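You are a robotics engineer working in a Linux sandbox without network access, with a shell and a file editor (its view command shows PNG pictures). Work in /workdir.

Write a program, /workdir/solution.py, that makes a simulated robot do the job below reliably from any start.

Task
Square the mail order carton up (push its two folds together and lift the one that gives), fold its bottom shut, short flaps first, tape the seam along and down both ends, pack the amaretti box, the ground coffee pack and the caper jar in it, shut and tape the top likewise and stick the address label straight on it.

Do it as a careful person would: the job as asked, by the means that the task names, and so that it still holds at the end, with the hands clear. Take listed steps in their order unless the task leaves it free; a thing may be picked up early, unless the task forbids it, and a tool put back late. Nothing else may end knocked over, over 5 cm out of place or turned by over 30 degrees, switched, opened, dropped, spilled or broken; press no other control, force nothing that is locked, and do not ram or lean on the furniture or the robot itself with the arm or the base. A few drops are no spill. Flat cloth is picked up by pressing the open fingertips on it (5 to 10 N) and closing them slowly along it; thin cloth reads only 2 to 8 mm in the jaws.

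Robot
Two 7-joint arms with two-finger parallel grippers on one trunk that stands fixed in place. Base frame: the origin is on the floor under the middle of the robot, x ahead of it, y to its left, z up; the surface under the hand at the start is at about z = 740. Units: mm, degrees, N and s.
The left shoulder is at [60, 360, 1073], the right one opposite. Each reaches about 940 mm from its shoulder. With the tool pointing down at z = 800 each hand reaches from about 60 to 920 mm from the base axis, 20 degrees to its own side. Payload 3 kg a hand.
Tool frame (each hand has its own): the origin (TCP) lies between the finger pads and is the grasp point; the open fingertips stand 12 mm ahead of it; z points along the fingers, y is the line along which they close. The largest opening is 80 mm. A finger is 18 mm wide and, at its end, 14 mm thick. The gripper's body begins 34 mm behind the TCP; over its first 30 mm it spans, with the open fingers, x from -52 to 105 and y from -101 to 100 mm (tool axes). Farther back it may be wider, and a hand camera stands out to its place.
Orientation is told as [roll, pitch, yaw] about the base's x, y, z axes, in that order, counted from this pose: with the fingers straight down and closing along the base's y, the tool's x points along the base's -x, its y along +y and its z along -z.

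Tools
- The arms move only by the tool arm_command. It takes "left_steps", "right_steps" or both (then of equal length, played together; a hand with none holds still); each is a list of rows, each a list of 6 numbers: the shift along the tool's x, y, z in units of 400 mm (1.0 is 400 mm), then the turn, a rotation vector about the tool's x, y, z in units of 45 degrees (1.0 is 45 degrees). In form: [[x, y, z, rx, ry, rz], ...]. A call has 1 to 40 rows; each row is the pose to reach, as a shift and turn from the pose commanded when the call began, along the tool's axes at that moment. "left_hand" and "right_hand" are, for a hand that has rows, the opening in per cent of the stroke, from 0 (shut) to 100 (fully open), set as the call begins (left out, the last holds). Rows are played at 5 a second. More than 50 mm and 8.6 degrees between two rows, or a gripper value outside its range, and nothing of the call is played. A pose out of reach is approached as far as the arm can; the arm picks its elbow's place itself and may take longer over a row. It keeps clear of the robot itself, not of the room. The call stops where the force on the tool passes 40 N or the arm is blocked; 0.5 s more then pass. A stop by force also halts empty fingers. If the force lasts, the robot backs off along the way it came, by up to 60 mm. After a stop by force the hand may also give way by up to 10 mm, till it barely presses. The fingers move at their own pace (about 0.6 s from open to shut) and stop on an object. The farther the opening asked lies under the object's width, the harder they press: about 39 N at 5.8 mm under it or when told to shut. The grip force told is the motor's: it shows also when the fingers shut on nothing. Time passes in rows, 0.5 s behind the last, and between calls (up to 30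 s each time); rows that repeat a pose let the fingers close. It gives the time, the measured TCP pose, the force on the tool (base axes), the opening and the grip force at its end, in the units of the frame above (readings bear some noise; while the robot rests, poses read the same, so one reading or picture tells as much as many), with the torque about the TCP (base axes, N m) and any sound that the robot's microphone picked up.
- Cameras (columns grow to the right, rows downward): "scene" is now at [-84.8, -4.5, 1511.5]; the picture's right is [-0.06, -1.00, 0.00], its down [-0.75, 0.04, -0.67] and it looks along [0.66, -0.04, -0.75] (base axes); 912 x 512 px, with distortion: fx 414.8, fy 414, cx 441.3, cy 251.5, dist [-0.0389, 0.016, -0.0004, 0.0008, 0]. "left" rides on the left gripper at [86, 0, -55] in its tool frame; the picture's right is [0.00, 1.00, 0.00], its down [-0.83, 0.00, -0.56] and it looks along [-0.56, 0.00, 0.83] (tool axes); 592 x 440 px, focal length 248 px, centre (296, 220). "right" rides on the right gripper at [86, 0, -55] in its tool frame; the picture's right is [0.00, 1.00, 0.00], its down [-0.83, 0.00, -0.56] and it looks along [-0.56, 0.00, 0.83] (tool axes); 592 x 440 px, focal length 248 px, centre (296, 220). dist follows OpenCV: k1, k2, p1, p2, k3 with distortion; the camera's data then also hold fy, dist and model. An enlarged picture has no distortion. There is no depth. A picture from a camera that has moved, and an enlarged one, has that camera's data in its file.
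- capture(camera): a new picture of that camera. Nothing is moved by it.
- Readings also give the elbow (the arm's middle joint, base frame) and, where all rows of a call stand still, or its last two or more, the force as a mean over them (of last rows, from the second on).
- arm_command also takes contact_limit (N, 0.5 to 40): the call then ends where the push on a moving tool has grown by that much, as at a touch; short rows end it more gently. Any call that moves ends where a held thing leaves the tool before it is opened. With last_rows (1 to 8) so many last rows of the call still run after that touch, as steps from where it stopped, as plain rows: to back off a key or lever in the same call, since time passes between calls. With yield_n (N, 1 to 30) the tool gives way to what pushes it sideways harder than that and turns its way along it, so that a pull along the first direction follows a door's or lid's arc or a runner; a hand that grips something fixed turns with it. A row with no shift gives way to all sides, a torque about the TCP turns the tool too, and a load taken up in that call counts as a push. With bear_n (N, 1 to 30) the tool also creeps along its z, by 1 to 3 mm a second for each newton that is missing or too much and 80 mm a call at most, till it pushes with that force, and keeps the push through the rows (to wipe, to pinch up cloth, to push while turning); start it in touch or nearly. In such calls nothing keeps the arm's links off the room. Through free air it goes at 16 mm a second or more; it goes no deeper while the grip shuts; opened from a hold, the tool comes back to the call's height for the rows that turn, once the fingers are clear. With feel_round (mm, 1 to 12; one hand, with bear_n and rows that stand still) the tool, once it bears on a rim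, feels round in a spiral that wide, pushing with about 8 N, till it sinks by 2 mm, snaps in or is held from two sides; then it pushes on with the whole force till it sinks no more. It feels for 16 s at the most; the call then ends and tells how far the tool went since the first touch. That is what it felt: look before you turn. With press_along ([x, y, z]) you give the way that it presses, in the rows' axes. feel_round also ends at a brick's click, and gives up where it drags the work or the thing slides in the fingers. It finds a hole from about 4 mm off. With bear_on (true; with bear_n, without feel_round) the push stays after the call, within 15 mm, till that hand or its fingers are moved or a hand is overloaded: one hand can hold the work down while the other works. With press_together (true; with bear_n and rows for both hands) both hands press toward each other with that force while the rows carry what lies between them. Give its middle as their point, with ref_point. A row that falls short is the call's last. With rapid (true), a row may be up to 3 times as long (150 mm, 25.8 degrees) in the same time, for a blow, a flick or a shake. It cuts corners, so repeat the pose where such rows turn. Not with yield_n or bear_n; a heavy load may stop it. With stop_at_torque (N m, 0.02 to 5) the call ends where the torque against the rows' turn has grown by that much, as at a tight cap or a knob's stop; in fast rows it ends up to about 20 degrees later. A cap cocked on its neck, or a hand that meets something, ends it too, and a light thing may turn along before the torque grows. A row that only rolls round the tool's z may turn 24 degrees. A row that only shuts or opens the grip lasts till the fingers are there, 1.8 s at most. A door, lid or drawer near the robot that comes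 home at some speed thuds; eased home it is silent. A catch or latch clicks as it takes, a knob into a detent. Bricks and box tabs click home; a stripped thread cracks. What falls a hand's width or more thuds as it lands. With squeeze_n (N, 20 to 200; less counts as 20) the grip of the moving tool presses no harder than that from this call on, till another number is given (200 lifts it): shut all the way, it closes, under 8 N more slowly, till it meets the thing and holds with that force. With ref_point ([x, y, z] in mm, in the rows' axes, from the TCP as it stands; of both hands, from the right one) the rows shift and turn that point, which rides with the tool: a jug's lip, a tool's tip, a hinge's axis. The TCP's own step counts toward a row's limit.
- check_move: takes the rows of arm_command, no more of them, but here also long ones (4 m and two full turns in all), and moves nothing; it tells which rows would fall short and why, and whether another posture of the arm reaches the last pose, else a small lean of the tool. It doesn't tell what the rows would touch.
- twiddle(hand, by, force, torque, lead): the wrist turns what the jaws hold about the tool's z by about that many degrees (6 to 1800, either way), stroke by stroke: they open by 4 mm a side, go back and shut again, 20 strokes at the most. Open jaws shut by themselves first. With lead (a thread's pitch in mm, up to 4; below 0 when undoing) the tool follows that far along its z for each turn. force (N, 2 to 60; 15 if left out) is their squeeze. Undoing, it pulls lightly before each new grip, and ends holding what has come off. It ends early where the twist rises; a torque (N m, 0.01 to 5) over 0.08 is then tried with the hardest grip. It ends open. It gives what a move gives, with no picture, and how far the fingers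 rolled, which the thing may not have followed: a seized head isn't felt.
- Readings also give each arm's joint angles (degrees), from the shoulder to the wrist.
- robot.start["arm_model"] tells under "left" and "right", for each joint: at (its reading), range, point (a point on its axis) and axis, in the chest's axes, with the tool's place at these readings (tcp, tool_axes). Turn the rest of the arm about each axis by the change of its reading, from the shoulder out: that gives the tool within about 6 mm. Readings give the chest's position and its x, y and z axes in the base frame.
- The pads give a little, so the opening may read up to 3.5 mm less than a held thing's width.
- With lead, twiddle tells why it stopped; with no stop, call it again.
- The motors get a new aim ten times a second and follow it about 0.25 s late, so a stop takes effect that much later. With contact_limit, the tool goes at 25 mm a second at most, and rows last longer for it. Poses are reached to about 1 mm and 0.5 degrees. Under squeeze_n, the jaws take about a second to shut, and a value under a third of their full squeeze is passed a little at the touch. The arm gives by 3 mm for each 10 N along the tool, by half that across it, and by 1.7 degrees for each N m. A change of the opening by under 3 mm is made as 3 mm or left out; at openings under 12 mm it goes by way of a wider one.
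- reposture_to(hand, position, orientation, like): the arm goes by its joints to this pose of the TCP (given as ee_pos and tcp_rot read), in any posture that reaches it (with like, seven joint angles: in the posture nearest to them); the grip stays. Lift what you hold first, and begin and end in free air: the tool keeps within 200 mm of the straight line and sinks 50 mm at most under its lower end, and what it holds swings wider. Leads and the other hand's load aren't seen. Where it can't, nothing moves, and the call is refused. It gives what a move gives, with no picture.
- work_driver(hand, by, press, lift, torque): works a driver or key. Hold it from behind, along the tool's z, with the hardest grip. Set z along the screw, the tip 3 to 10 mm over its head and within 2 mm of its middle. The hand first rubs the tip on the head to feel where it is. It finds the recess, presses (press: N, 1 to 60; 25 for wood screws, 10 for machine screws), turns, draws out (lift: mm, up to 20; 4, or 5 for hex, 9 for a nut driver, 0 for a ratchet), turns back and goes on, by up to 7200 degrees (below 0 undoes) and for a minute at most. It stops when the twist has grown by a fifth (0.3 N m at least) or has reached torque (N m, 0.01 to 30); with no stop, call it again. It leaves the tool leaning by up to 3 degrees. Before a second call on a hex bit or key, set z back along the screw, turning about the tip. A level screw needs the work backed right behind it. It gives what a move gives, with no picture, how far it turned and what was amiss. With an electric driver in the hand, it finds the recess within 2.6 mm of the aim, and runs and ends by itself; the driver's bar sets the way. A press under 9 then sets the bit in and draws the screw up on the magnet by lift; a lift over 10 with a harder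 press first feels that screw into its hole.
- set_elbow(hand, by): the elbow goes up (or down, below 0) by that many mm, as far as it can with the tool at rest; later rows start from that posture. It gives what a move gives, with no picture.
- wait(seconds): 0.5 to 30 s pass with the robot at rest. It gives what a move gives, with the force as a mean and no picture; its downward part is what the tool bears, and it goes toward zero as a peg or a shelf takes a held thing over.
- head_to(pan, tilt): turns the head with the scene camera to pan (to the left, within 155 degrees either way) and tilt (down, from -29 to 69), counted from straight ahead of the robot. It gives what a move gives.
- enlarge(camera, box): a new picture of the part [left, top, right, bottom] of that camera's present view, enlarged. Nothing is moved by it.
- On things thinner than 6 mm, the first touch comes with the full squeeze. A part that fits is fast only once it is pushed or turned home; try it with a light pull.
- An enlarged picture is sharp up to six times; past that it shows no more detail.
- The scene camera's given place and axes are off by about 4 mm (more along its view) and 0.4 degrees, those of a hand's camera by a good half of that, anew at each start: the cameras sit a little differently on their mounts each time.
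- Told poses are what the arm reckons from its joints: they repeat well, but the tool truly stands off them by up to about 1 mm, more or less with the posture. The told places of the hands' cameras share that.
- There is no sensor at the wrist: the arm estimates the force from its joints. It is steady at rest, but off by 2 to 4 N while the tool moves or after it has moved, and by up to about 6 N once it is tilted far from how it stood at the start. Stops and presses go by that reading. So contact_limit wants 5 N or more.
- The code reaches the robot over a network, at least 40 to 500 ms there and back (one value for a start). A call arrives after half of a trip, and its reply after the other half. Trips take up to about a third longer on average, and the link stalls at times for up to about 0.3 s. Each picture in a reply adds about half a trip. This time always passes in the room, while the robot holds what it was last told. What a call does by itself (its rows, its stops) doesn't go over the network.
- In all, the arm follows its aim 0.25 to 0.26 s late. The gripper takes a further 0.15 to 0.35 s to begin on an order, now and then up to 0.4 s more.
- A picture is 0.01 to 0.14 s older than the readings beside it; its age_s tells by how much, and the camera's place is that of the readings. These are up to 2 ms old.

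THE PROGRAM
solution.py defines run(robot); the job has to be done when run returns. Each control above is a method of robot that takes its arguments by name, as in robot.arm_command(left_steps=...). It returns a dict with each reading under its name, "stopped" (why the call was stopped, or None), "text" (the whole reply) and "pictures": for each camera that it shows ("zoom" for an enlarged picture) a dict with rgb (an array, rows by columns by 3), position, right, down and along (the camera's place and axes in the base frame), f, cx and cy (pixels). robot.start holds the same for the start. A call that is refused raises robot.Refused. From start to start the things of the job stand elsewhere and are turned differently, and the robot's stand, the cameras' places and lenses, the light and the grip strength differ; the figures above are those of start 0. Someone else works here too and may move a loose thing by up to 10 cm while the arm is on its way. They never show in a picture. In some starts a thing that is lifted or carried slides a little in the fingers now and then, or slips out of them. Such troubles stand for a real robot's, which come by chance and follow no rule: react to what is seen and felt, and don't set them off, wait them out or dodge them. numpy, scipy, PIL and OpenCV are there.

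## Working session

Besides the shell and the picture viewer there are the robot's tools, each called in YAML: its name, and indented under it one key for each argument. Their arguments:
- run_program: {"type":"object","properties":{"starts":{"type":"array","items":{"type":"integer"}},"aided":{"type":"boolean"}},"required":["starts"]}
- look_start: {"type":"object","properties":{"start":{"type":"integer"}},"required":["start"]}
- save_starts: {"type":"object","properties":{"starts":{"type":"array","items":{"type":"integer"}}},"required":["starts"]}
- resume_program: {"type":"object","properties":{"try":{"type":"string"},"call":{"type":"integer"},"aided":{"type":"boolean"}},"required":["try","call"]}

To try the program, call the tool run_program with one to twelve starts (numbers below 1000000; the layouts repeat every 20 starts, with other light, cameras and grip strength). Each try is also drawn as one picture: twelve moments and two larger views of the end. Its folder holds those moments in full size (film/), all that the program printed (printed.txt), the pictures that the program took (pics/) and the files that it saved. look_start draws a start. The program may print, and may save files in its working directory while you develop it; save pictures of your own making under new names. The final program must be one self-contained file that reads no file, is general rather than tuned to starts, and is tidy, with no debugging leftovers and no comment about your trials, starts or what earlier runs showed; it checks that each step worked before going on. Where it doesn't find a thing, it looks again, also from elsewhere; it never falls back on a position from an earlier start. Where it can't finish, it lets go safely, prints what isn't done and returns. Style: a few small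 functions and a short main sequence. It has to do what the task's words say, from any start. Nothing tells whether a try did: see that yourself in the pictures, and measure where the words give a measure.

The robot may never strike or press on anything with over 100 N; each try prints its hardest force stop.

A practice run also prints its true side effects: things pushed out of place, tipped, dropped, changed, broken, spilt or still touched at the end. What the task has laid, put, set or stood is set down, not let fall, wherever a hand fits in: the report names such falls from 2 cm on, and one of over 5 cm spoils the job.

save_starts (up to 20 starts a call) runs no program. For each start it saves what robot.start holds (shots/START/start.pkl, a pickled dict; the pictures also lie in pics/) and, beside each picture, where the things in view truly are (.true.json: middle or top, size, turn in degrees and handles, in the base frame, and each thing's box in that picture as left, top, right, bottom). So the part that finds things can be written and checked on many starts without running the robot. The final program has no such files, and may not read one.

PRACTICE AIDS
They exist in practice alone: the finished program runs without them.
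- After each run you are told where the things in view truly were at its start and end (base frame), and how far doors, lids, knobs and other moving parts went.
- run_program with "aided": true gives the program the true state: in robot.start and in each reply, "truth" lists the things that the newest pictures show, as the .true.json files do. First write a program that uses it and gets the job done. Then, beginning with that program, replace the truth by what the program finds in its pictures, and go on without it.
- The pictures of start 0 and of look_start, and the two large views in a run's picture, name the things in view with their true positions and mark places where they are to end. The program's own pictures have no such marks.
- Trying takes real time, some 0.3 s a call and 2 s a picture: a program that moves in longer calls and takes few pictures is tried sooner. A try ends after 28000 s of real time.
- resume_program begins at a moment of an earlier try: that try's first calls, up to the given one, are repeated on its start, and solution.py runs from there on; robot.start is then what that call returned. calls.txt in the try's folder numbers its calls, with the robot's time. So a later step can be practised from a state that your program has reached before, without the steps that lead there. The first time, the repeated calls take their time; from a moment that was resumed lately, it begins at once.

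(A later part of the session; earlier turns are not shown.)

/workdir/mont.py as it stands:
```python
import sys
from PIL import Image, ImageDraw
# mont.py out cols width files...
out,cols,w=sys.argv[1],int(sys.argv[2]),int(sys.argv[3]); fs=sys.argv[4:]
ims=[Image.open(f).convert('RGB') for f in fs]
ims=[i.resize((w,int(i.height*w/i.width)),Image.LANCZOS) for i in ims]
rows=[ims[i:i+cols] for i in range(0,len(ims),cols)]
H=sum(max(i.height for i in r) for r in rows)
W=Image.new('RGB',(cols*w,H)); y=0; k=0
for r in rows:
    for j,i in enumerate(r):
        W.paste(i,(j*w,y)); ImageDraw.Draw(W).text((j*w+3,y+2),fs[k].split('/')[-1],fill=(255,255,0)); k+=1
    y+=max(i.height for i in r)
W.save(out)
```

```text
truly, parts that move: mail order carton back bottom flap turns from 90 (shut) to 0 (open) degrees: 0 at the start, 0 to 0 on the way, 0 at the end; mail order carton front bottom flap turns from 90 (shut) to 0 (open) degrees: 0 at the start, 0 to 0 on the way, 0 at the end; mail order carton back wall turns from 90 (shut) to 0 (open) degrees: 178 at the start, 178 to 178 on the way, 178 at the end; mail order carton left bottom flap turns from 90 (shut) to 0 (open) degrees: 0 at the start, 0 to 0 on the way, 0 at the end; mail order carton left wall turns from 90 (shut) to 0 (open) degrees: 2 at the start, 2 to 2 on the way, 2 at the end; mail order carton right bottom flap turns from 90 (shut) to 0 (open) degrees: -0 at the start, -0 to -0 on the way, -0 at the end; mail order carton back top flap turns from 90 (shut) to 0 (open) degrees: 0 at the start, 0 to 0 on the way, 0 at the end; mail order carton left top flap turns from 90 (shut) to 0 (open) degrees: 0 at the start, 0 to 0 on the way, 0 at the end

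start 3: the program ran to its end; ended at 13 s after 10 calls; force stops 0; side effects: none; picture: runs/013_start3/film.png
truly, at the start (base frame, mm): mail order carton middle [531.0, -133.0, 742.0], turned -67.0 degrees; amaretti box middle [442.0, 70.0, 765.0], turned -83.0 degrees; mail order carton inside top [485.0, -152.0, 818.0], turned -67.0 degrees; ground coffee pack middle [538.0, 68.0, 762.0], turned -64.0 degrees; caper jar middle [614.0, 214.0, 770.0], turned -123.0 degrees; address label middle [682.0, 86.0, 815.0], turned -79.0 degrees; label feeder middle [708.0, 90.0, 777.0], turned -79.0 degrees; mail order carton back wall middle [589.0, -271.0, 751.0], turned to 178.0 degrees (shut 90.0, open 0.0); mail order carton back bottom flap middle [502.0, -307.0, 751.0], turned to 0.0 degrees (shut 90.0, open 0.0); mail order carton back top flap middle [675.0, -235.0, 751.0], turned to 0.0 degrees (shut 90.0, open 0.0); mail order carton front bottom flap middle [445.0, -169.0, 742.0], turned to 0.0 degrees (shut 90.0, open 0.0); mail order carton left wall middle [518.0, -100.0, 748.0], turned to 2.0 degrees (shut 90.0, open 0.0); mail order carton left bottom flap middle [435.0, -135.0, 748.0], turned to 0.0 degrees (shut 90.0, open 0.0); mail order carton left top flap middle [601.0, -66.0, 748.0], turned to 0.0 degrees (shut 90.0, open 0.0); mail order carton front top flap middle [618.0, -97.0, 742.0], turned to 0.0 degrees (shut 90.0, open 0.0)
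truly, at the end (base frame, mm): mail order carton middle [531.0, -133.0, 742.0], turned -67.0 degrees; amaretti box middle [442.0, 70.0, 765.0], turned -83.0 degrees; mail order carton inside top [485.0, -152.0, 818.0], turned -67.0 degrees; ground coffee pack middle [538.0, 68.0, 762.0], turned -64.0 degrees; caper jar middle [614.0, 214.0, 770.0], turned -123.0 degrees; address label middle [682.0, 86.0, 815.0], turned -79.0 degrees; label feeder middle [708.0, 90.0, 777.0], turned -79.0 degrees; mail order carton back top flap middle [675.0, -235.0, 751.0], turned to 0.0 degrees (shut 90.0, open 0.0); mail order carton back wall middle [589.0, -271.0, 751.0], turned to 178.0 degrees (shut 90.0, open 0.0); mail order carton left top flap middle [601.0, -66.0, 748.0], turned to 0.0 degrees (shut 90.0, open 0.0); carton leaflet middle [954.0, -248.0, 873.0], turned -88.0 degrees; mail order carton back bottom flap middle [502.0, -307.0, 751.0], turned to 0.0 degrees (shut 90.0, open 0.0); mail order carton front top flap middle [618.0, -97.0, 742.0], turned to 0.0 degrees (shut 90.0, open 0.0); mail order carton left wall middle [518.0, -100.0, 748.0], turned to 2.0 degrees (shut 90.0, open 0.0); mail order carton left bottom flap middle [435.0, -135.0, 748.0], turned to 0.0 degrees (shut 90.0, open 0.0); mail order carton front bottom flap middle [445.0, -169.0, 742.0], turned to 0.0 degrees (shut 90.0, open 0.0)
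truly, parts that move: mail order carton back wall turns from 90 (shut) to 0 (open) degrees: 178 at the start, 178 to 178 on the way, 178 at the end; mail order carton back bottom flap turns from 90 (shut) to 0 (open) degrees: 0 at the start, 0 to 0 on the way, 0 at the end; mail order carton back top flap turns from 90 (shut) to 0 (open) degrees: 0 at the start, 0 to 0 on the way, 0 at the end; mail order carton front bottom flap turns from 90 (shut) to 0 (open) degrees: 0 at the start, 0 to 0 on the way, 0 at the end; mail order carton left wall turns from 90 (shut) to 0 (open) degrees: 2 at the start, 2 to 2 on the way, 2 at the end; mail order carton left bottom flap turns from 90 (shut) to 0 (open) degrees: 0 at the start, 0 to 0 on the way, 0 at the end; mail order carton left top flap turns from 90 (shut) to 0 (open) degrees: 0 at the start, 0 to 0 on the way, 0 at the end; mail order carton front top flap turns from 90 (shut) to 0 (open) degrees: 0 at the start, 0 to 0 on the way, 0 at the end

start 4: the program ran to its end; ended at 16 s after 10 calls; force stops 0; side effects: none; picture: runs/013_start4/film.png
truly, at the start (base frame, mm): mail order carton middle [586.0, -198.0, 742.0], turned -71.0 degrees; amaretti box middle [522.0, 114.0, 765.0], turned -90.0 degrees; mail order carton inside top [540.0, -214.0, 818.0], turned -71.0 degrees; ground coffee pack middle [555.0, -15.0, 762.0], turned 18.0 degrees; caper jar middle [601.0, 180.0, 770.0], turned 131.0 degrees; address label middle [675.0, 28.0, 815.0], turned -112.0 degrees; mail order carton back bottom flap middle [548.0, -370.0, 751.0], turned to 0.0 degrees (shut 90.0, open 0.0); mail order carton back wall middle [636.0, -339.0, 751.0], turned to 178.0 degrees (shut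 90.0, open 0.0); mail order carton front bottom flap middle [498.0, -229.0, 742.0], turned to 0.0 degrees (shut 90.0, open 0.0); mail order carton left bottom flap middle [490.0, -195.0, 748.0], turned to 0.0 degrees (shut 90.0, open 0.0); label feeder middle [699.0, 19.0, 777.0], turned -112.0 degrees; mail order carton left wall middle [575.0, -165.0, 748.0], turned to 2.0 degrees (shut 90.0, open 0.0); mail order carton back top flap middle [725.0, -308.0, 751.0], turned to 0.0 degrees (shut 90.0, open 0.0); mail order carton front top flap middle [675.0, -167.0, 742.0], turned to 0.0 degrees (shut 90.0, open 0.0); mail order carton left top flap middle [660.0, -135.0, 748.0], turned to 0.0 degrees (shut 90.0, open 0.0); red tape gun middle [611.0, -570.0, 769.0], turned 28.0 degrees
truly, at the end (base frame, mm): mail order carton middle [586.0, -198.0, 742.0], turned -71.0 degrees; amaretti box middle [522.0, 114.0, 765.0], turned -90.0 degrees; mail order carton inside top [540.0, -214.0, 818.0], turned -71.0 degrees; ground coffee pack middle [555.0, -15.0, 762.0], turned 18.0 degrees; caper jar middle [601.0, 180.0, 770.0], turned 131.0 degrees; address label middle [675.0, 28.0, 815.0], turned -112.0 degrees; label feeder middle [699.0, 19.0, 777.0], turned -112.0 degrees; mail order carton back top flap middle [725.0, -308.0, 751.0], turned to 0.0 degrees (shut 90.0, open 0.0); mail order carton back wall middle [636.0, -339.0, 751.0], turned to 178.0 degrees (shut 90.0, open 0.0); mail order carton front top flap middle [675.0, -167.0, 742.0], turned to 0.0 degrees (shut 90.0, open 0.0); mail order carton back bottom flap middle [548.0, -370.0, 751.0], turned to 0.0 degrees (shut 90.0, open 0.0); mail order carton left top flap middle [660.0, -135.0, 748.0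], turned to 0.0 degrees (shut 90.0, open 0.0); mail order carton left wall middle [575.0, -165.0, 748.0], turned to 2.0 degrees (shut 90.0, open 0.0); carton leaflet middle [962.0, -206.0, 873.0], turned -94.0 degrees; mail order carton front bottom flap middle [498.0, -229.0, 742.0], turned to 0.0 degrees (shut 90.0, open 0.0); mail order carton left bottom flap middle [490.0, -195.0, 748.0], turned to 0.0 degrees (shut 90.0, open 0.0)
truly, parts that move: mail order carton back bottom flap turns from 90 (shut) to 0 (open) degrees: 0 at the start, 0 to 0 on the way, 0 at the end; mail order carton back wall turns from 90 (shut) to 0 (open) degrees: 178 at the start, 178 to 178 on the way, 178 at the end; mail order carton front bottom flap turns from 90 (shut) to 0 (open) degrees: 0 at the start, 0 to 0 on the way, 0 at the end; mail order carton left bottom flap turns from 90 (shut) to 0 (open) degrees: 0 at the start, 0 to 0 on the way, 0 at the end; mail order carton left wall turns from 90 (shut) to 0 (open) degrees: 2 at the start, 2 to 2 on the way, 2 at the end; mail order carton back top flap turns from 90 (shut) to 0 (open) degrees: 0 at the start, 0 to 0 on the way, 0 at the end; mail order carton front top flap turns from 90 (shut) to 0 (open) degrees: 0 at the start, 0 to 0 on the way, 0 at the end; mail order carton left top flap turns from 90 (shut) to 0 (open) degrees: 0 at the start, 0 to 0 on the way, 0 at the end

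start 5: the program ran to its end; ended at 12 s after 10 calls; force stops 0; side effects: none; picture: runs/013_start5/film.png
truly, at the start (base frame, mm): mail order carton middle [600.0, -96.0, 742.0], turned -120.0 degrees; amaretti box middle [514.0, 325.0, 765.0], turned 129.0 degrees; mail order carton inside top [558.0, -71.0, 818.0], turned -120.0 degrees; ground coffee pack middle [455.0, 86.0, 762.0], turned -166.0 degrees; caper jar middle [554.0, 96.0, 770.0], turned -23.0 degrees; address label middle [693.0, 202.0, 815.0], turned -103.0 degrees; label feeder middle [718.0, 197.0, 777.0], turned -103.0 degrees; mail order carton back top flap middle [606.0, -273.0, 751.0], turned to 0.0 degrees (shut 90.0, open 0.0); mail order carton back wall middle [525.0, -226.0, 751.0], turned to 178.0 degrees (shut 90.0, open 0.0); mail order carton front top flap middle [682.0, -143.0, 742.0], turned to 0.0 degrees (shut 90.0, open 0.0); mail order carton left top flap middle [696.0, -111.0, 748.0], turned to 0.0 degrees (shut 90.0, open 0.0); mail order carton left wall middle [618.0, -66.0, 748.0], turned to 2.0 degrees (shut 90.0, open 0.0); mail order carton back bottom flap middle [444.0, -179.0, 751.0], turned to 0.0 degrees (shut 90.0, open 0.0); mail order carton front bottom flap middle [519.0, -49.0, 742.0], turned to 0.0 degrees (shut 90.0, open 0.0); mail order carton left bottom flap middle [540.0, -20.0, 748.0], turned to 0.0 degrees (shut 90.0, open 0.0); carton leaflet middle [873.0, -121.0, 873.0], turned -83.0 degrees
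truly, at the end (base frame, mm): mail order carton middle [600.0, -96.0, 742.0], turned -120.0 degrees; amaretti box middle [514.0, 325.0, 765.0], turned 129.0 degrees; mail order carton inside top [558.0, -71.0, 818.0], turned -120.0 degrees; ground coffee pack middle [455.0, 86.0, 762.0], turned -166.0 degrees; caper jar middle [554.0, 96.0, 770.0], turned -23.0 degrees; address label middle [693.0, 202.0, 815.0], turned -103.0 degrees; label feeder middle [718.0, 197.0, 777.0], turned -103.0 degrees; mail order carton back top flap middle [606.0, -273.0, 751.0], turned to 0.0 degrees (shut 90.0, open 0.0); mail order carton left bottom flap middle [540.0, -20.0, 748.0], turned to 0.0 degrees (shut 90.0, open 0.0); red tape gun middle [624.0, -469.0, 769.0], turned 4.0 degrees; carton leaflet middle [873.0, -121.0, 873.0], turned -83.0 degrees; mail order carton left wall middle [618.0, -66.0, 748.0], turned to 2.0 degrees (shut 90.0, open 0.0); mail order carton front bottom flap middle [519.0, -49.0, 742.0], turned to 0.0 degrees (shut 90.0, open 0.0); mail order carton front top flap middle [682.0, -143.0, 742.0], turned to 0.0 degrees (shut 90.0, open 0.0); mail order carton back wall middle [525.0, -226.0, 751.0], turned to 178.0 degrees (shut 90.0, open 0.0); mail order carton left top flap middle [696.0, -111.0, 748.0], turned to 0.0 degrees (shut 90.0, open 0.0)
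truly, parts that move: mail order carton back top flap turns from 90 (shut) to 0 (open) degrees: 0 at the start, 0 to 0 on the way, 0 at the end; mail order carton back wall turns from 90 (shut) to 0 (open) degrees: 178 at the start, 178 to 178 on the way, 178 at the end; mail order carton front top flap turns from 90 (shut) to 0 (open) degrees: 0 at the start, 0 to 0 on the way, 0 at the end; mail order carton left top flap turns from 90 (shut) to 0 (open) degrees: 0 at the start, 0 to 0 on the way, 0 at the end; mail order carton left wall turns from 90 (shut) to 0 (open) degrees: 2 at the start, 2 to 2 on the way, 2 at the end; mail order carton back bottom flap turns from 90 (shut) to 0 (open) degrees: 0 at the start, 0 to 0 on the way, 0 at the end; mail order carton front bottom flap turns from 90 (shut) to 0 (open) degrees: 0 at the start, 0 to 0 on the way, 0 at the end; mail order carton left bottom flap turns from 90 (shut) to 0 (open) degrees: 0 at the start, 0 to 0 on the way, 0 at the end

start 6: the program ran to its end; ended at 16 s after 10 calls; force stops 0; side effects: none; picture: runs/013_start6/film.png
truly, at the start (base frame, mm): mail order carton middle [618.0, -215.0, 742.0], turned -107.0 degrees; amaretti box middle [522.0, 37.0, 765.0], turned -124.0 degrees; mail order carton inside top [570.0, -200.0, 818.0], turned -107.0 degrees; ground coffee pack middle [553.0, 217.0, 762.0], turned -10.0 degrees; caper jar middle [698.0, 210.0, 770.0], turned -43.0 degrees; address label middle [755.0, 39.0, 815.0], turned -96.0 degrees; mail order carton back bottom flap middle [484.0, -331.0, 751.0], turned to 0.0 degrees (shut 90.0, open 0.0); mail order carton front bottom flap middle [528.0, -188.0, 742.0], turned to 0.0 degrees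 (shut 90.0, open 0.0); mail order carton left bottom flap middle [542.0, -155.0, 748.0], turned to 0.0 degrees (shut 90.0, open 0.0); mail order carton right bottom flap middle [478.0, -366.0, 744.0], turned to -0.0 degrees (shut 90.0, open 0.0); mail order carton back wall middle [574.0, -358.0, 751.0], turned to 178.0 degrees (shut 90.0, open 0.0); mail order carton left wall middle [628.0, -181.0, 748.0], turned to 2.0 degrees (shut 90.0, open 0.0); mail order carton back top flap middle [664.0, -386.0, 751.0], turned to 0.0 degrees (shut 90.0, open 0.0); mail order carton front top flap middle [707.0, -242.0, 742.0], turned to 0.0 degrees (shut 90.0, open 0.0); mail order carton left top flap middle [714.0, -207.0, 748.0], turned to 0.0 degrees (shut 90.0, open 0.0); label feeder middle [781.0, 36.0, 777.0], turned -96.0 degrees
truly, at the end (base frame, mm): mail order carton middle [618.0, -215.0, 742.0], turned -107.0 degrees; amaretti box middle [522.0, 37.0, 765.0], turned -124.0 degrees; mail order carton inside top [570.0, -200.0, 818.0], turned -107.0 degrees; ground coffee pack middle [553.0, 217.0, 762.0], turned -10.0 degrees; caper jar middle [698.0, 210.0, 770.0], turned -43.0 degrees; address label middle [755.0, 39.0, 815.0], turned -96.0 degrees; carton leaflet middle [876.0, -297.0, 873.0], turned -87.0 degrees; mail order carton back top flap middle [664.0, -386.0, 751.0], turned to 0.0 degrees (shut 90.0, open 0.0); mail order carton front top flap middle [707.0, -242.0, 742.0], turned to 0.0 degrees (shut 90.0, open 0.0); mail order carton left top flap middle [714.0, -207.0, 748.0], turned to 0.0 degrees (shut 90.0, open 0.0); label feeder middle [781.0, 36.0, 777.0], turned -96.0 degrees; mail order carton back wall middle [574.0, -358.0,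 751.0], turned to 178.0 degrees (shut 90.0, open 0.0); mail order carton left wall middle [628.0, -181.0, 748.0], turned to 2.0 degrees (shut 90.0, open 0.0); mail order carton back bottom flap middle [484.0, -331.0, 751.0], turned to 0.0 degrees (shut 90.0, open 0.0); mail order carton left bottom flap middle [542.0, -155.0, 748.0], turned to 0.0 degrees (shut 90.0, open 0.0); mail order carton front bottom flap middle [528.0, -188.0, 742.0], turned to 0.0 degrees (shut 90.0, open 0.0)
truly, parts that move: mail order carton back bottom flap turns from 90 (shut) to 0 (open) degrees: 0 at the start, 0 to 0 on the way, 0 at the end; mail order carton front bottom flap turns from 90 (shut) to 0 (open) degrees: 0 at the start, 0 to 0 on the way, 0 at the end; mail order carton left bottom flap turns from 90 (shut) to 0 (open) degrees: 0 at the start, 0 to 0 on the way, 0 at the end; mail order carton right bottom flap turns from 90 (shut) to 0 (open) degrees: -0 at the start, -0 to -0 on the way, -0 at the end; mail order carton back wall turns from 90 (shut) to 0 (open) degrees: 178 at the start, 178 to 178 on the way, 178 at the end; mail order carton left wall turns from 90 (shut) to 0 (open) degrees: 2 at the start, 2 to 2 on the way, 2 at the end; mail order carton back top flap turns from 90 (shut) to 0 (open) degrees: 0 at the start, 0 to 0 on the way, 0 at the end; mail order carton front top flap turns from 90 (shut) to 0 (open) degrees: 0 at the start, 0 to 0 on the way, 0 at the end

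start 7: the program ran to its end; ended at 14 s after 10 calls; force stops 0; side effects: none; picture: runs/013_start7/film.png
truly, at the start (base frame, mm): mail order carton middle [644.0, -203.0, 742.0], turned -105.0 degrees; amaretti box middle [533.0, 12.0, 765.0], turned -36.0 degrees; mail order carton inside top [596.0, -191.0, 818.0], turned -105.0 degrees; ground coffee pack middle [675.0, 82.0, 762.0], turned -115.0 degrees; caper jar middle [771.0, 145.0, 770.0], turned -119.0 degrees; address label middle [791.0, -21.0, 815.0], turned -81.0 degrees; mail order carton back bottom flap middle [515.0, -324.0, 751.0], turned to 0.0 degrees (shut 90.0, open 0.0); mail order carton back wall middle [606.0, -348.0, 751.0], turned to 178.0 degrees (shut 90.0, open 0.0); mail order carton front bottom flap middle [553.0, -179.0, 742.0], turned to 0.0 degrees (shut 90.0, open 0.0); mail order carton left bottom flap middle [566.0, -146.0, 748.0], turned to 0.0 degrees (shut 90.0, open 0.0); mail order carton left wall middle [653.0, -169.0, 748.0], turned to 2.0 degrees (shut 90.0, open 0.0); mail order carton back top flap middle [696.0, -372.0, 751.0], turned to 0.0 degrees (shut 90.0, open 0.0); label feeder middle [816.0, -17.0, 777.0], turned -81.0 degrees; mail order carton front top flap middle [734.0, -227.0, 742.0], turned to 0.0 degrees (shut 90.0, open 0.0); mail order carton left top flap middle [740.0, -192.0, 748.0], turned to 0.0 degrees (shut 90.0, open 0.0)
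truly, at the end (base frame, mm): mail order carton middle [644.0, -203.0, 742.0], turned -105.0 degrees; amaretti box middle [533.0, 12.0, 765.0], turned -36.0 degrees; mail order carton inside top [596.0, -191.0, 818.0], turned -105.0 degrees; ground coffee pack middle [675.0, 82.0, 762.0], turned -115.0 degrees; caper jar middle [771.0, 145.0, 770.0], turned -119.0 degrees; address label middle [791.0, -21.0, 815.0], turned -81.0 degrees; mail order carton back top flap middle [696.0, -372.0, 751.0], turned to 0.0 degrees (shut 90.0, open 0.0); mail order carton back wall middle [606.0, -348.0, 751.0], turned to 178.0 degrees (shut 90.0, open 0.0); mail order carton front top flap middle [734.0, -227.0, 742.0], turned to 0.0 degrees (shut 90.0, open 0.0); mail order carton left top flap middle [740.0, -192.0, 748.0], turned to 0.0 degrees (shut 90.0, open 0.0); mail order carton left wall middle [653.0, -169.0, 748.0], turned to 2.0 degrees (shut 90.0, open 0.0); mail order carton back bottom flap middle [515.0, -324.0, 751.0], turned to 0.0 degrees (shut 90.0, open 0.0); label feeder middle [816.0, -17.0, 777.0], turned -81.0 degrees; mail order carton front bottom flap middle [553.0, -179.0, 742.0], turned to 0.0 degrees (shut 90.0, open 0.0); mail order carton left bottom flap middle [566.0, -146.0, 748.0], turned to 0.0 degrees (shut 90.0, open 0.0); carton leaflet middle [1017.0, -226.0, 873.0], turned -88.0 degrees
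truly, parts that move: mail order carton back bottom flap turns from 90 (shut) to 0 (open) degrees: 0 at the start, 0 to 0 on the way, 0 at the end; mail order carton back wall turns from 90 (shut) to 0 (open) degrees: 178 at the start, 178 to 178 on the way, 178 at the end; mail order carton front bottom flap turns from 90 (shut) to 0 (open) degrees: 0 at the start, 0 to 0 on the way, 0 at the end; mail order carton left bottom flap turns from 90 (shut) to 0 (open) degrees: 0 at the start, 0 to 0 on the way, 0 at the end; mail order carton left wall turns from 90 (shut) to 0 (open) degrees: 2 at the start, 2 to 2 on the way, 2 at the end; mail order carton back top flap turns from 90 (shut) to 0 (open) degrees: 0 at the start, 0 to 0 on the way, 0 at the end; mail order carton front top flap turns from 90 (shut) to 0 (open) degrees: 0 at the start, 0 to 0 on the way, 0 at the end; mail order carton left top flap turns from 90 (shut) to 0 (open) degrees: 0 at the start, 0 to 0 on the way, 0 at the end

start 8: the program ran to its end; ended at 13 s after 10 calls; force stops 0; side effects: none; picture: runs/013_start8/film.png
truly, at the start (base frame, mm): mail order carton middle [657.0, -198.0, 742.0], turned -85.0 degrees; amaretti box middle [659.0, 48.0, 765.0], turned -64.0 degrees; mail order carton inside top [607.0, -203.0, 818.0], turned -85.0 degrees; ground coffee pack middle [708.0, 192.0, 762.0], turned -97.0 degrees; caper jar middle [599.0, 250.0, 770.0], turned -39.0 degrees; address label middle [829.0, 116.0, 815.0], turned -104.0 degrees; mail order carton left bottom flap middle [564.0, -172.0, 748.0], turned to 0.0 degrees (shut 90.0, open 0.0); mail order carton front bottom flap middle [563.0, -207.0, 742.0], turned to 0.0 degrees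 (shut 90.0, open 0.0); mail order carton left wall middle [653.0, -163.0, 748.0], turned to 2.0 degrees (shut 90.0, open 0.0); mail order carton back bottom flap middle [577.0, -356.0, 751.0], turned to 0.0 degrees (shut 90.0, open 0.0); mail order carton back wall middle [671.0, -347.0, 751.0], turned to 178.0 degrees (shut 90.0, open 0.0); label feeder middle [855.0, 110.0, 777.0], turned -104.0 degrees; mail order carton left top flap middle [743.0, -155.0, 748.0], turned to 0.0 degrees (shut 90.0, open 0.0); mail order carton front top flap middle [750.0, -189.0, 742.0], turned to 0.0 degrees (shut 90.0, open 0.0); mail order carton back top flap middle [764.0, -339.0, 751.0], turned to 0.0 degrees (shut 90.0, open 0.0)
truly, at the end (base frame, mm): mail order carton middle [657.0, -198.0, 742.0], turned -85.0 degrees; amaretti box middle [659.0, 48.0, 765.0], turned -64.0 degrees; mail order carton inside top [607.0, -203.0, 818.0], turned -85.0 degrees; ground coffee pack middle [708.0, 192.0, 762.0], turned -97.0 degrees; caper jar middle [599.0, 250.0, 770.0], turned -39.0 degrees; address label middle [829.0, 116.0, 815.0], turned -104.0 degrees; mail order carton back wall middle [671.0, -347.0, 751.0], turned to 178.0 degrees (shut 90.0, open 0.0); mail order carton back top flap middle [764.0, -339.0, 751.0], turned to 0.0 degrees (shut 90.0, open 0.0); mail order carton back bottom flap middle [577.0, -356.0, 751.0], turned to 0.0 degrees (shut 90.0, open 0.0); mail order carton front top flap middle [750.0, -189.0, 742.0], turned to 0.0 degrees (shut 90.0, open 0.0); mail order carton left wall middle [653.0, -163.0, 748.0], turned to 2.0 degrees (shut 90.0, open 0.0); mail order carton left top flap middle [743.0, -155.0, 748.0], turned to 0.0 degrees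 (shut 90.0, open 0.0); mail order carton front bottom flap middle [563.0, -207.0, 742.0], turned to 0.0 degrees (shut 90.0, open 0.0); label feeder middle [855.0, 110.0, 777.0], turned -104.0 degrees; mail order carton left bottom flap middle [564.0, -172.0, 748.0], turned to 0.0 degrees (shut 90.0, open 0.0); red tape gun middle [752.0, -619.0, 769.0], turned 11.0 degrees
truly, parts that move: mail order carton left bottom flap turns from 90 (shut) to 0 (open) degrees: 0 at the start, 0 to 0 on the way, 0 at the end; mail order carton front bottom flap turns from 90 (shut) to 0 (open) degrees: 0 at the start, 0 to 0 on the way, 0 at the end; mail order carton left wall turns from 90 (shut) to 0 (open) degrees: 2 at the start, 2 to 2 on the way, 2 at the end; mail order carton back bottom flap turns from 90 (shut) to 0 (open) degrees: 0 at the start, 0 to 0 on the way, 0 at the end; mail order carton back wall turns from 90 (shut) to 0 (open) degrees: 178 at the start, 178 to 178 on the way, 178 at the end; mail order carton left top flap turns from 90 (shut) to 0 (open) degrees: 0 at the start, 0 to 0 on the way, 0 at the end; mail order carton front top flap turns from 90 (shut) to 0 (open) degrees: 0 at the start, 0 to 0 on the way, 0 at the end; mail order carton back top flap turns from 90 (shut) to 0 (open) degrees: 0 at the start, 0 to 0 on the way, 0 at the end

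start 9: the program ran to its end; ended at 11 s after 10 calls; force stops 0; side effects: none; picture: runs/013_start9/film.png
truly, at the start (base frame, mm): mail order carton middle [560.0, -135.0, 742.0], turned -90.0 degrees; amaretti box middle [468.0, 77.0, 765.0], turned 88.0 degrees; mail order carton inside top [510.0, -135.0, 818.0], turned -90.0 degrees; ground coffee pack middle [444.0, 243.0, 762.0], turned -133.0 degrees; caper jar middle [576.0, 191.0, 770.0], turned 104.0 degrees; address label middle [665.0, 150.0, 815.0], turned -90.0 degrees; label feeder middle [691.0, 150.0, 777.0], turned -90.0 degrees; mail order carton back bottom flap middle [466.0, -285.0, 751.0], turned to 0.0 degrees (shut 90.0, open 0.0); mail order carton back wall middle [560.0, -285.0, 751.0], turned to 178.0 degrees (shut 90.0, open 0.0); mail order carton front bottom flap middle [466.0, -135.0, 742.0], turned to 0.0 degrees (shut 90.0, open 0.0); mail order carton left bottom flap middle [470.0, -100.0, 748.0], turned to 0.0 degrees (shut 90.0, open 0.0); mail order carton left wall middle [560.0, -100.0, 748.0], turned to 2.0 degrees (shut 90.0, open 0.0); mail order carton back top flap middle [654.0, -285.0, 751.0], turned to 0.0 degrees (shut 90.0, open 0.0); mail order carton front top flap middle [654.0, -135.0, 742.0], turned to 0.0 degrees (shut 90.0, open 0.0); mail order carton left top flap middle [650.0, -100.0, 748.0], turned to 0.0 degrees (shut 90.0, open 0.0)
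truly, at the end (base frame, mm): mail order carton middle [560.0, -135.0, 742.0], turned -90.0 degrees; amaretti box middle [468.0, 77.0, 765.0], turned 88.0 degrees; mail order carton inside top [510.0, -135.0, 818.0], turned -90.0 degrees; ground coffee pack middle [444.0, 243.0, 762.0], turned -133.0 degrees; caper jar middle [576.0, 191.0, 770.0], turned 104.0 degrees; address label middle [665.0, 150.0, 815.0], turned -90.0 degrees; label feeder middle [691.0, 150.0, 777.0], turned -90.0 degrees; mail order carton back top flap middle [654.0, -285.0, 751.0], turned to 0.0 degrees (shut 90.0, open 0.0); mail order carton back wall middle [560.0, -285.0, 751.0], turned to 178.0 degrees (shut 90.0, open 0.0); carton leaflet middle [939.0, -210.0, 873.0], turned -90.0 degrees; mail order carton front top flap middle [654.0, -135.0, 742.0], turned to 0.0 degrees (shut 90.0, open 0.0); mail order carton left wall middle [560.0, -100.0, 748.0], turned to 2.0 degrees (shut 90.0, open 0.0); mail order carton left top flap middle [650.0, -100.0, 748.0], turned to 0.0 degrees (shut 90.0, open 0.0); mail order carton left bottom flap middle [470.0, -100.0, 748.0], turned to 0.0 degrees (shut 90.0, open 0.0); mail order carton back bottom flap middle [466.0, -285.0, 751.0], turned to 0.0 degrees (shut 90.0, open 0.0); red tape gun middle [634.0, -566.0, 769.0], turned 10.0 degrees
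truly, parts that move: mail order carton back bottom flap turns from 90 (shut) to 0 (open) degrees: 0 at the start, 0 to 0 on the way, 0 at the end; mail order carton back wall turns from 90 (shut) to 0 (open) degrees: 178 at the start, 178 to 178 on the way, 178 at the end; mail order carton front bottom flap turns from 90 (shut) to 0 (open) degrees: 0 at the start, 0 to 0 on the way, 0 at the end; mail order carton left bottom flap turns from 90 (shut) to 0 (open) degrees: 0 at the start, 0 to 0 on the way, 0 at the end; mail order carton left wall turns from 90 (shut) to 0 (open) degrees: 2 at the start, 2 to 2 on the way, 2 at the end; mail order carton back top flap turns from 90 (shut) to 0 (open) degrees: 0 at the start, 0 to 0 on the way, 0 at the end; mail order carton front top flap turns from 90 (shut) to 0 (open) degrees: 0 at the start, 0 to 0 on the way, 0 at the end; mail order carton left top flap turns from 90 (shut) to 0 (open) degrees: 0 at the start, 0 to 0 on the way, 0 at the end
```

```bash
cd /workdir && cat lib0.py && cat last.sh && ls runs
```

```text
import numpy as np, cv2, time, json
from scipy.spatial.transform import Rotation as Rot
np.set_printoptions(precision=1,suppress=True,linewidth=200)
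R0=np.diag([-1.,1,-1])
X,Y,Z=np.eye(3)
L,Rr='left','right'
def V(*a): return np.array(a,float)
def unit(v): v=np.asarray(v,float); return v/np.linalg.norm(v)
def rpy(r,p,y): return Rot.from_euler('xyz',[r,p,y],degrees=True).as_matrix()@R0
def rot(axis,deg): return Rot.from_rotvec(unit(axis)*np.radians(deg)).as_matrix()
def frame(z,y):
    z=unit(z); y=np.asarray(y,float); y=unit(y-z*(y@z)); return np.c_[np.cross(y,z),y,z]
def angle(A,B): return np.degrees(Rot.from_matrix(A@B.T).magnitude())
def lerp(a,b,t):
    return a[0]+(b[0]-a[0])*t, Rot.from_rotvec(Rot.from_matrix(b[1]@a[1].T).as_rotvec()*t).as_matrix()@a[1]
class Bot:
    def __init__(s,robot):
        s.r=robot; s.last=robot.start; s.cmd={}; s.T={}; s.n=0
        for h in (L,Rr): s.cmd[h]=s.pose(h)
        s.note(robot.start)
    def note(s,r):
        s.n+=1
        for t in r.get('truth') or []: s.T[t['name'].replace('mail order carton ','')]=t
        return r
    def pose(s,h): return V(*s.last[h+'_ee_pos']), rpy(*s.last[h+'_tcp_rot'])
    def rows(s,h,poses):
        p0,Ra=s.cmd[h]
        return [list(map(float,np.r_[Ra.T@(p-p0)/400,Rot.from_matrix(Ra.T@R).as_rotvec(degrees=True)/45])) for p,R in poses]
    def path(s,step=45,ang=8,quiet=False,**kw):
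        W={h:[s.cmd[h]]+[(V(*p),R) for p,R in kw.pop(h)] for h in (L,Rr) if h in kw}
        P={h:[] for h in W}
        for i in range(1,len(next(iter(W.values())))):
            n=int(max(max(1,np.ceil(np.linalg.norm(w[i][0]-w[i-1][0])/step-1e-6),np.ceil(angle(w[i][1],w[i-1][1])/ang-1e-6)) for w in W.values()))
            for h,w in W.items(): P[h]+=[lerp(w[i-1],w[i],k/n) for k in range(1,n+1)]
        for i in range(0,len(next(iter(P.values()))),40):
            s.last=s.note(s.r.arm_command(**{h+'_steps':s.rows(h,P[h][i:i+40]) for h in P},**kw))
            for h in P:
                s.cmd[h]=P[h][i:i+40][-1]; m=s.pose(h)
                if s.last['stopped'] or np.linalg.norm(m[0]-s.cmd[h][0])>12 or angle(m[1],s.cmd[h][1])>6 or 'bear_n' in kw:
                    if 'bear_n' not in kw and 'contact_limit' not in kw: print('  resync',h,s.cmd[h][0],m[0],round(angle(m[1],s.cmd[h][1]),1))
                    s.cmd[h]=m
            extra=s.last['text'].split('clock:')[0].strip()
            if s.last['stopped'] or extra: print('  [%d]'%(s.n-1),extra[:400] or s.last['stopped'])
            if s.last['stopped']: break
        return s.last
    def go(s,h,p=None,R=None,hand=None,**kw):
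        p0,Ra=s.cmd[h]
        if hand is not None: kw[h+'_hand']=hand/0.8
        return s.path(**{h:[(p0 if p is None else p,Ra if R is None else R)]},**kw)
    def by(s,h,d,**kw): return s.go(h,s.cmd[h][0]+V(*d),**kw)
    def grip(s,h,mm,rows=4,**kw): return s.path(**{h:[s.cmd[h]]*rows,h+'_hand':mm/0.8},**kw)
    def repost(s,h,p,R,like=None):
        o=Rot.from_matrix(R@R0.T).as_euler('xyz',degrees=True)
        kw={} if like is None else {'like':[float(a) for a in like]}
        s.last=s.note(s.r.reposture_to(hand=h,position=[float(a) for a in p],orientation=[float(a) for a in o],**kw)); s.cmd[h]=s.pose(h); return s.last
    def wait(s,t): s.last=s.note(s.r.wait(seconds=t)); return s.last
    def snap(s,cam='scene',box=None):
        r=s.note(s.r.capture(camera=cam) if box is None else s.r.enlarge(camera=cam,box=[int(a) for a in box]))
        return next(iter(r['pictures'].values()))
    def st(s,tag='',hands=(L,Rr)):
        print('[%d] %s t=%.1f'%(s.n-1,tag,s.last['clock']),' | '.join('%s p%s r%s F%s o%.1f'%(h[0],V(*s.last[h+'_ee_pos']),V(*s.last[h+'_tcp_rot']).round(),V(*s.last[h+'_ft_force']),s.last[h+'_opening']) for h in hands))
    def joints(s): print('   q',V(*s.last['left_joint angles']).round(),V(*s.last['right_joint angles']).round())
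    def carton(s):
        o=[]
        for n,t in sorted(s.T.items()):
            if 'now' in t: o.append('%s=%d'%(''.join(w[0] for w in n.split()),t['now']))
        t=s.T.get('mail order carton'); i=s.T.get('inside')
        print('   ',' '.join(o),t and (t['centre'],t['yaw'],t['tilt']),i and (i['top'],i['yaw']))
def proj(c,P):
    d=np.asarray(P,float)-c['position']; z=d@c['along']
    return np.stack([c['cx']+c['f']*(d@c['right'])/z,c['cy']+c['f']*(d@c['down'])/z],-1)
def lookat(cam,target,up=(0,0,1)):
    al=unit(V(*target)-V(*cam)); dn=V(*up); dn=unit(dn-al*(dn@al)); rt=np.cross(dn,al)
    C=np.c_[rt,dn,al]; Ct=np.c_[[0,1,0],[-.827,0,-.562],[-.562,0,.827]]
    R=Rot.from_matrix(C@Ct.T).as_matrix()
    return V(*cam)-R@V(86,0,-55),R
GX=-40
def gunpose(roller,tilt,t=-X):
    gx=-(np.cos(np.radians(tilt))*Z+np.sin(np.radians(tilt))*t); gz=np.cross(Z,t)
    gy=np.cross(gz,gx)
    if gz@Y>0: gz=-gz; gy=-gy
    return V(*roller)-(141-GX)*gx+34*gy,frame(-gz,gy)
#!/bin/bash
# last.sh cols width [pattern] [skip]: montage of the newest run's pictures
R=${RUN:-$(ls -d runs/* | sort -V | tail -1)}
python3 mont.py v/m.png ${1:-3} ${2:-592} $(ls $R/pics/*.png | sort -V | grep -v '/000_' | grep -E "${3:-.}" | tail -n +${4:-1} | head -n ${5:-30})
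echo $R
002_start0
003_start0
004_start0
005_start9
006_start9
007_start9
008_start0
009_start0
010_start9
011_start9
012_start9
013_start0
013_start1
013_start2
013_start3
013_start4
013_start5
013_start6
013_start7
013_start8
013_start9
```

```bash
cd /workdir && cat geo.py kin.py && cat runs/007_start9/calls.txt | cut -c1-160 | tail -30
```

```text
import json,numpy as np,cv2
np.set_printoptions(precision=1,suppress=True,linewidth=200)
def load(f):
    c=json.load(open(f.replace('.png','.json')))
    for k in ('position','right','down','along'): c[k]=np.array(c[k],float)
    c['rgb']=cv2.imread(f)[:,:,::-1].copy(); return c
def ray(c,u,v):
    x,y=(u-c['cx'])/c['f'],(v-c['cy'])/c.get('fy',c['f'])
    if c.get('dist') is not None:
        x,y=cv2.undistortPoints(np.array([[[x,y]]],float),np.eye(3),np.array(c['dist'],float))[0,0]
    return c['along']+x*c['right']+y*c['down']
def onz(c,u,v,z):
    d=ray(c,u,v); return c['position']+d*(z-c['position'][2])/d[2]
def tri(obs):
    A=np.zeros((3,3));b=np.zeros(3)
    for c,u,v in obs:
        d=ray(c,u,v); d/=np.linalg.norm(d); M=np.eye(3)-np.outer(d,d); A+=M; b+=M@c['position']
    return np.linalg.solve(A,b)
def proj(c,P):
    d=np.asarray(P,float)-c['position']; z=d@c['along']; x=(d@c['right'])/z; y=(d@c['down'])/z
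    if c.get('dist') is not None:
        k1,k2,p1,p2,k3=c['dist']; r=x*x+y*y; g=1+k1*r+k2*r*r+k3*r**3
        x,y=x*g+2*p1*x*y+p2*(r+2*x*x),y*g+p1*(r+2*y*y)+2*p2*x*y
    return np.stack([c['cx']+c['f']*x,c['cy']+c.get('fy',c['f'])*y],-1)
def ortho(c,o,ex,ey,w,h,s=1):
    a,b=np.meshgrid(np.arange(w*s)/s,np.arange(h*s)/s)
    P=np.asarray(o,float)+a[...,None]*np.asarray(ex,float)+b[...,None]*np.asarray(ey,float)
    m=proj(c,P).astype(np.float32); return cv2.remap(c['rgb'],m[...,0],m[...,1],cv2.INTER_CUBIC)
import pickle,numpy as np
from scipy.spatial.transform import Rotation as Rot
AM=pickle.load(open('/workdir/shots/0/start.pkl','rb'))['arm_model']
CH=np.array([0,0,1072.8])
def rod(a,t):
    K=np.array([[0,-a[2],a[1]],[a[2],0,-a[0]],[-a[1],a[0],0]]); return np.eye(3)+np.sin(t)*K+(1-np.cos(t))*K@K
class Arm:
    def __init__(s,h):
        m=AM[h]; s.at=np.array(m['at']); s.rg=np.array(m['range']); s.pt=np.array(m['point'])+CH
        s.ax=np.array(m['axis']); s.ax/=np.linalg.norm(s.ax,axis=1)[:,None]; s.tcp=np.array(m['tcp'])+CH; s.R=np.array(m['tool_axes']).T
    def fk(s,q):
        R=np.eye(3); t=np.zeros(3); P=[];A=[]
        for i in range(7):
            p=R@s.pt[i]+t; a=R@s.ax[i]; P.append(p); A.append(a)
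            M=rod(a,np.radians(q[i]-s.at[i])); R=M@R; t=M@(t-p)+p
        return R@s.tcp+t,R@s.R,np.array(P),np.array(A)
    def ik(s,p,R,q,it=60,null=0.1):
        q=np.array(q,float); mid=s.rg.mean(1); hw=(s.rg[:,1]-s.rg[:,0])/2
        for k in range(it):
            p1,R1,P,A=s.fk(q); e=np.r_[(p-p1)/300,Rot.from_matrix(R@R1.T).as_rotvec()]
            J=np.r_[np.cross(A,p1-P).T/300,A.T]; Ji=J.T@np.linalg.inv(J@J.T+1e-3*np.eye(6))
            u=(q-mid)/hw; g=-null*u**5*(k<it-8)
            d=Ji@e+(np.eye(7)-Ji@J)@g; d*=min(1,.3/(np.abs(d).max()+1e-9))
            q=np.clip(q+np.degrees(d),s.rg[:,0]+1,s.rg[:,1]-1)
        p1,R1,P,A=s.fk(q)
        return q,np.linalg.norm(p-p1)+3*np.degrees(Rot.from_matrix(R@R1.T).magnitude()),P
    def margin(s,q): return np.minimum(q-s.rg[:,0],s.rg[:,1]-q).min()
    def track(s,poses,q=None,show=True):
        from lib0 import lerp,angle
        q=s.at if q is None else q; a=s.fk(q)[:2]; worst=(0,999)
        for b in poses:
            b=(np.array(b[0],float),b[1]); n=int(max(1,np.linalg.norm(b[0]-a[0])/40,angle(a[1],b[1])/8)); m=999;E=0
            for k in range(1,n+1):
                q,e,P=s.ik(*lerp(a,b,k/n),q,14); m=min(m,s.margin(q)); E=max(E,e)
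            if show: print('  p',b[0].round(),'q',q.round(),'err %.0f margin %.0f'%(E,m),'elbow',P[3].round(),'wrist',P[4].round())
            a=b
        return q
ARM={h:Arm(h) for h in ('left','right')}
16 18.0 s arm_command
17 19.1 s wait
18 19.2 s capture
19 20.5 s arm_command
20 20.6 s enlarge
21 22.4 s arm_command
22 22.5 s enlarge
23 24.6 s arm_command
24 25.4 s arm_command
25 26.2 s arm_command
26 27.0 s arm_command
27 27.8 s arm_command
28 28.7 s arm_command
29 28.8 s enlarge
30 30.7 s arm_command
31 32.3 s arm_command
32 33.3 s arm_command
33 34.3 s arm_command
34 35.4 s arm_command
35 36.4 s arm_command
36 37.2 s arm_command
37 38.0 s arm_command
38 38.9 s arm_command
39 39.0 s enlarge
40 41.9 s arm_command
41 42.0 s enlarge
42 43.9 s arm_command
43 44.0 s enlarge
44 59.7 s wait
45 59.8 s enlarge
```

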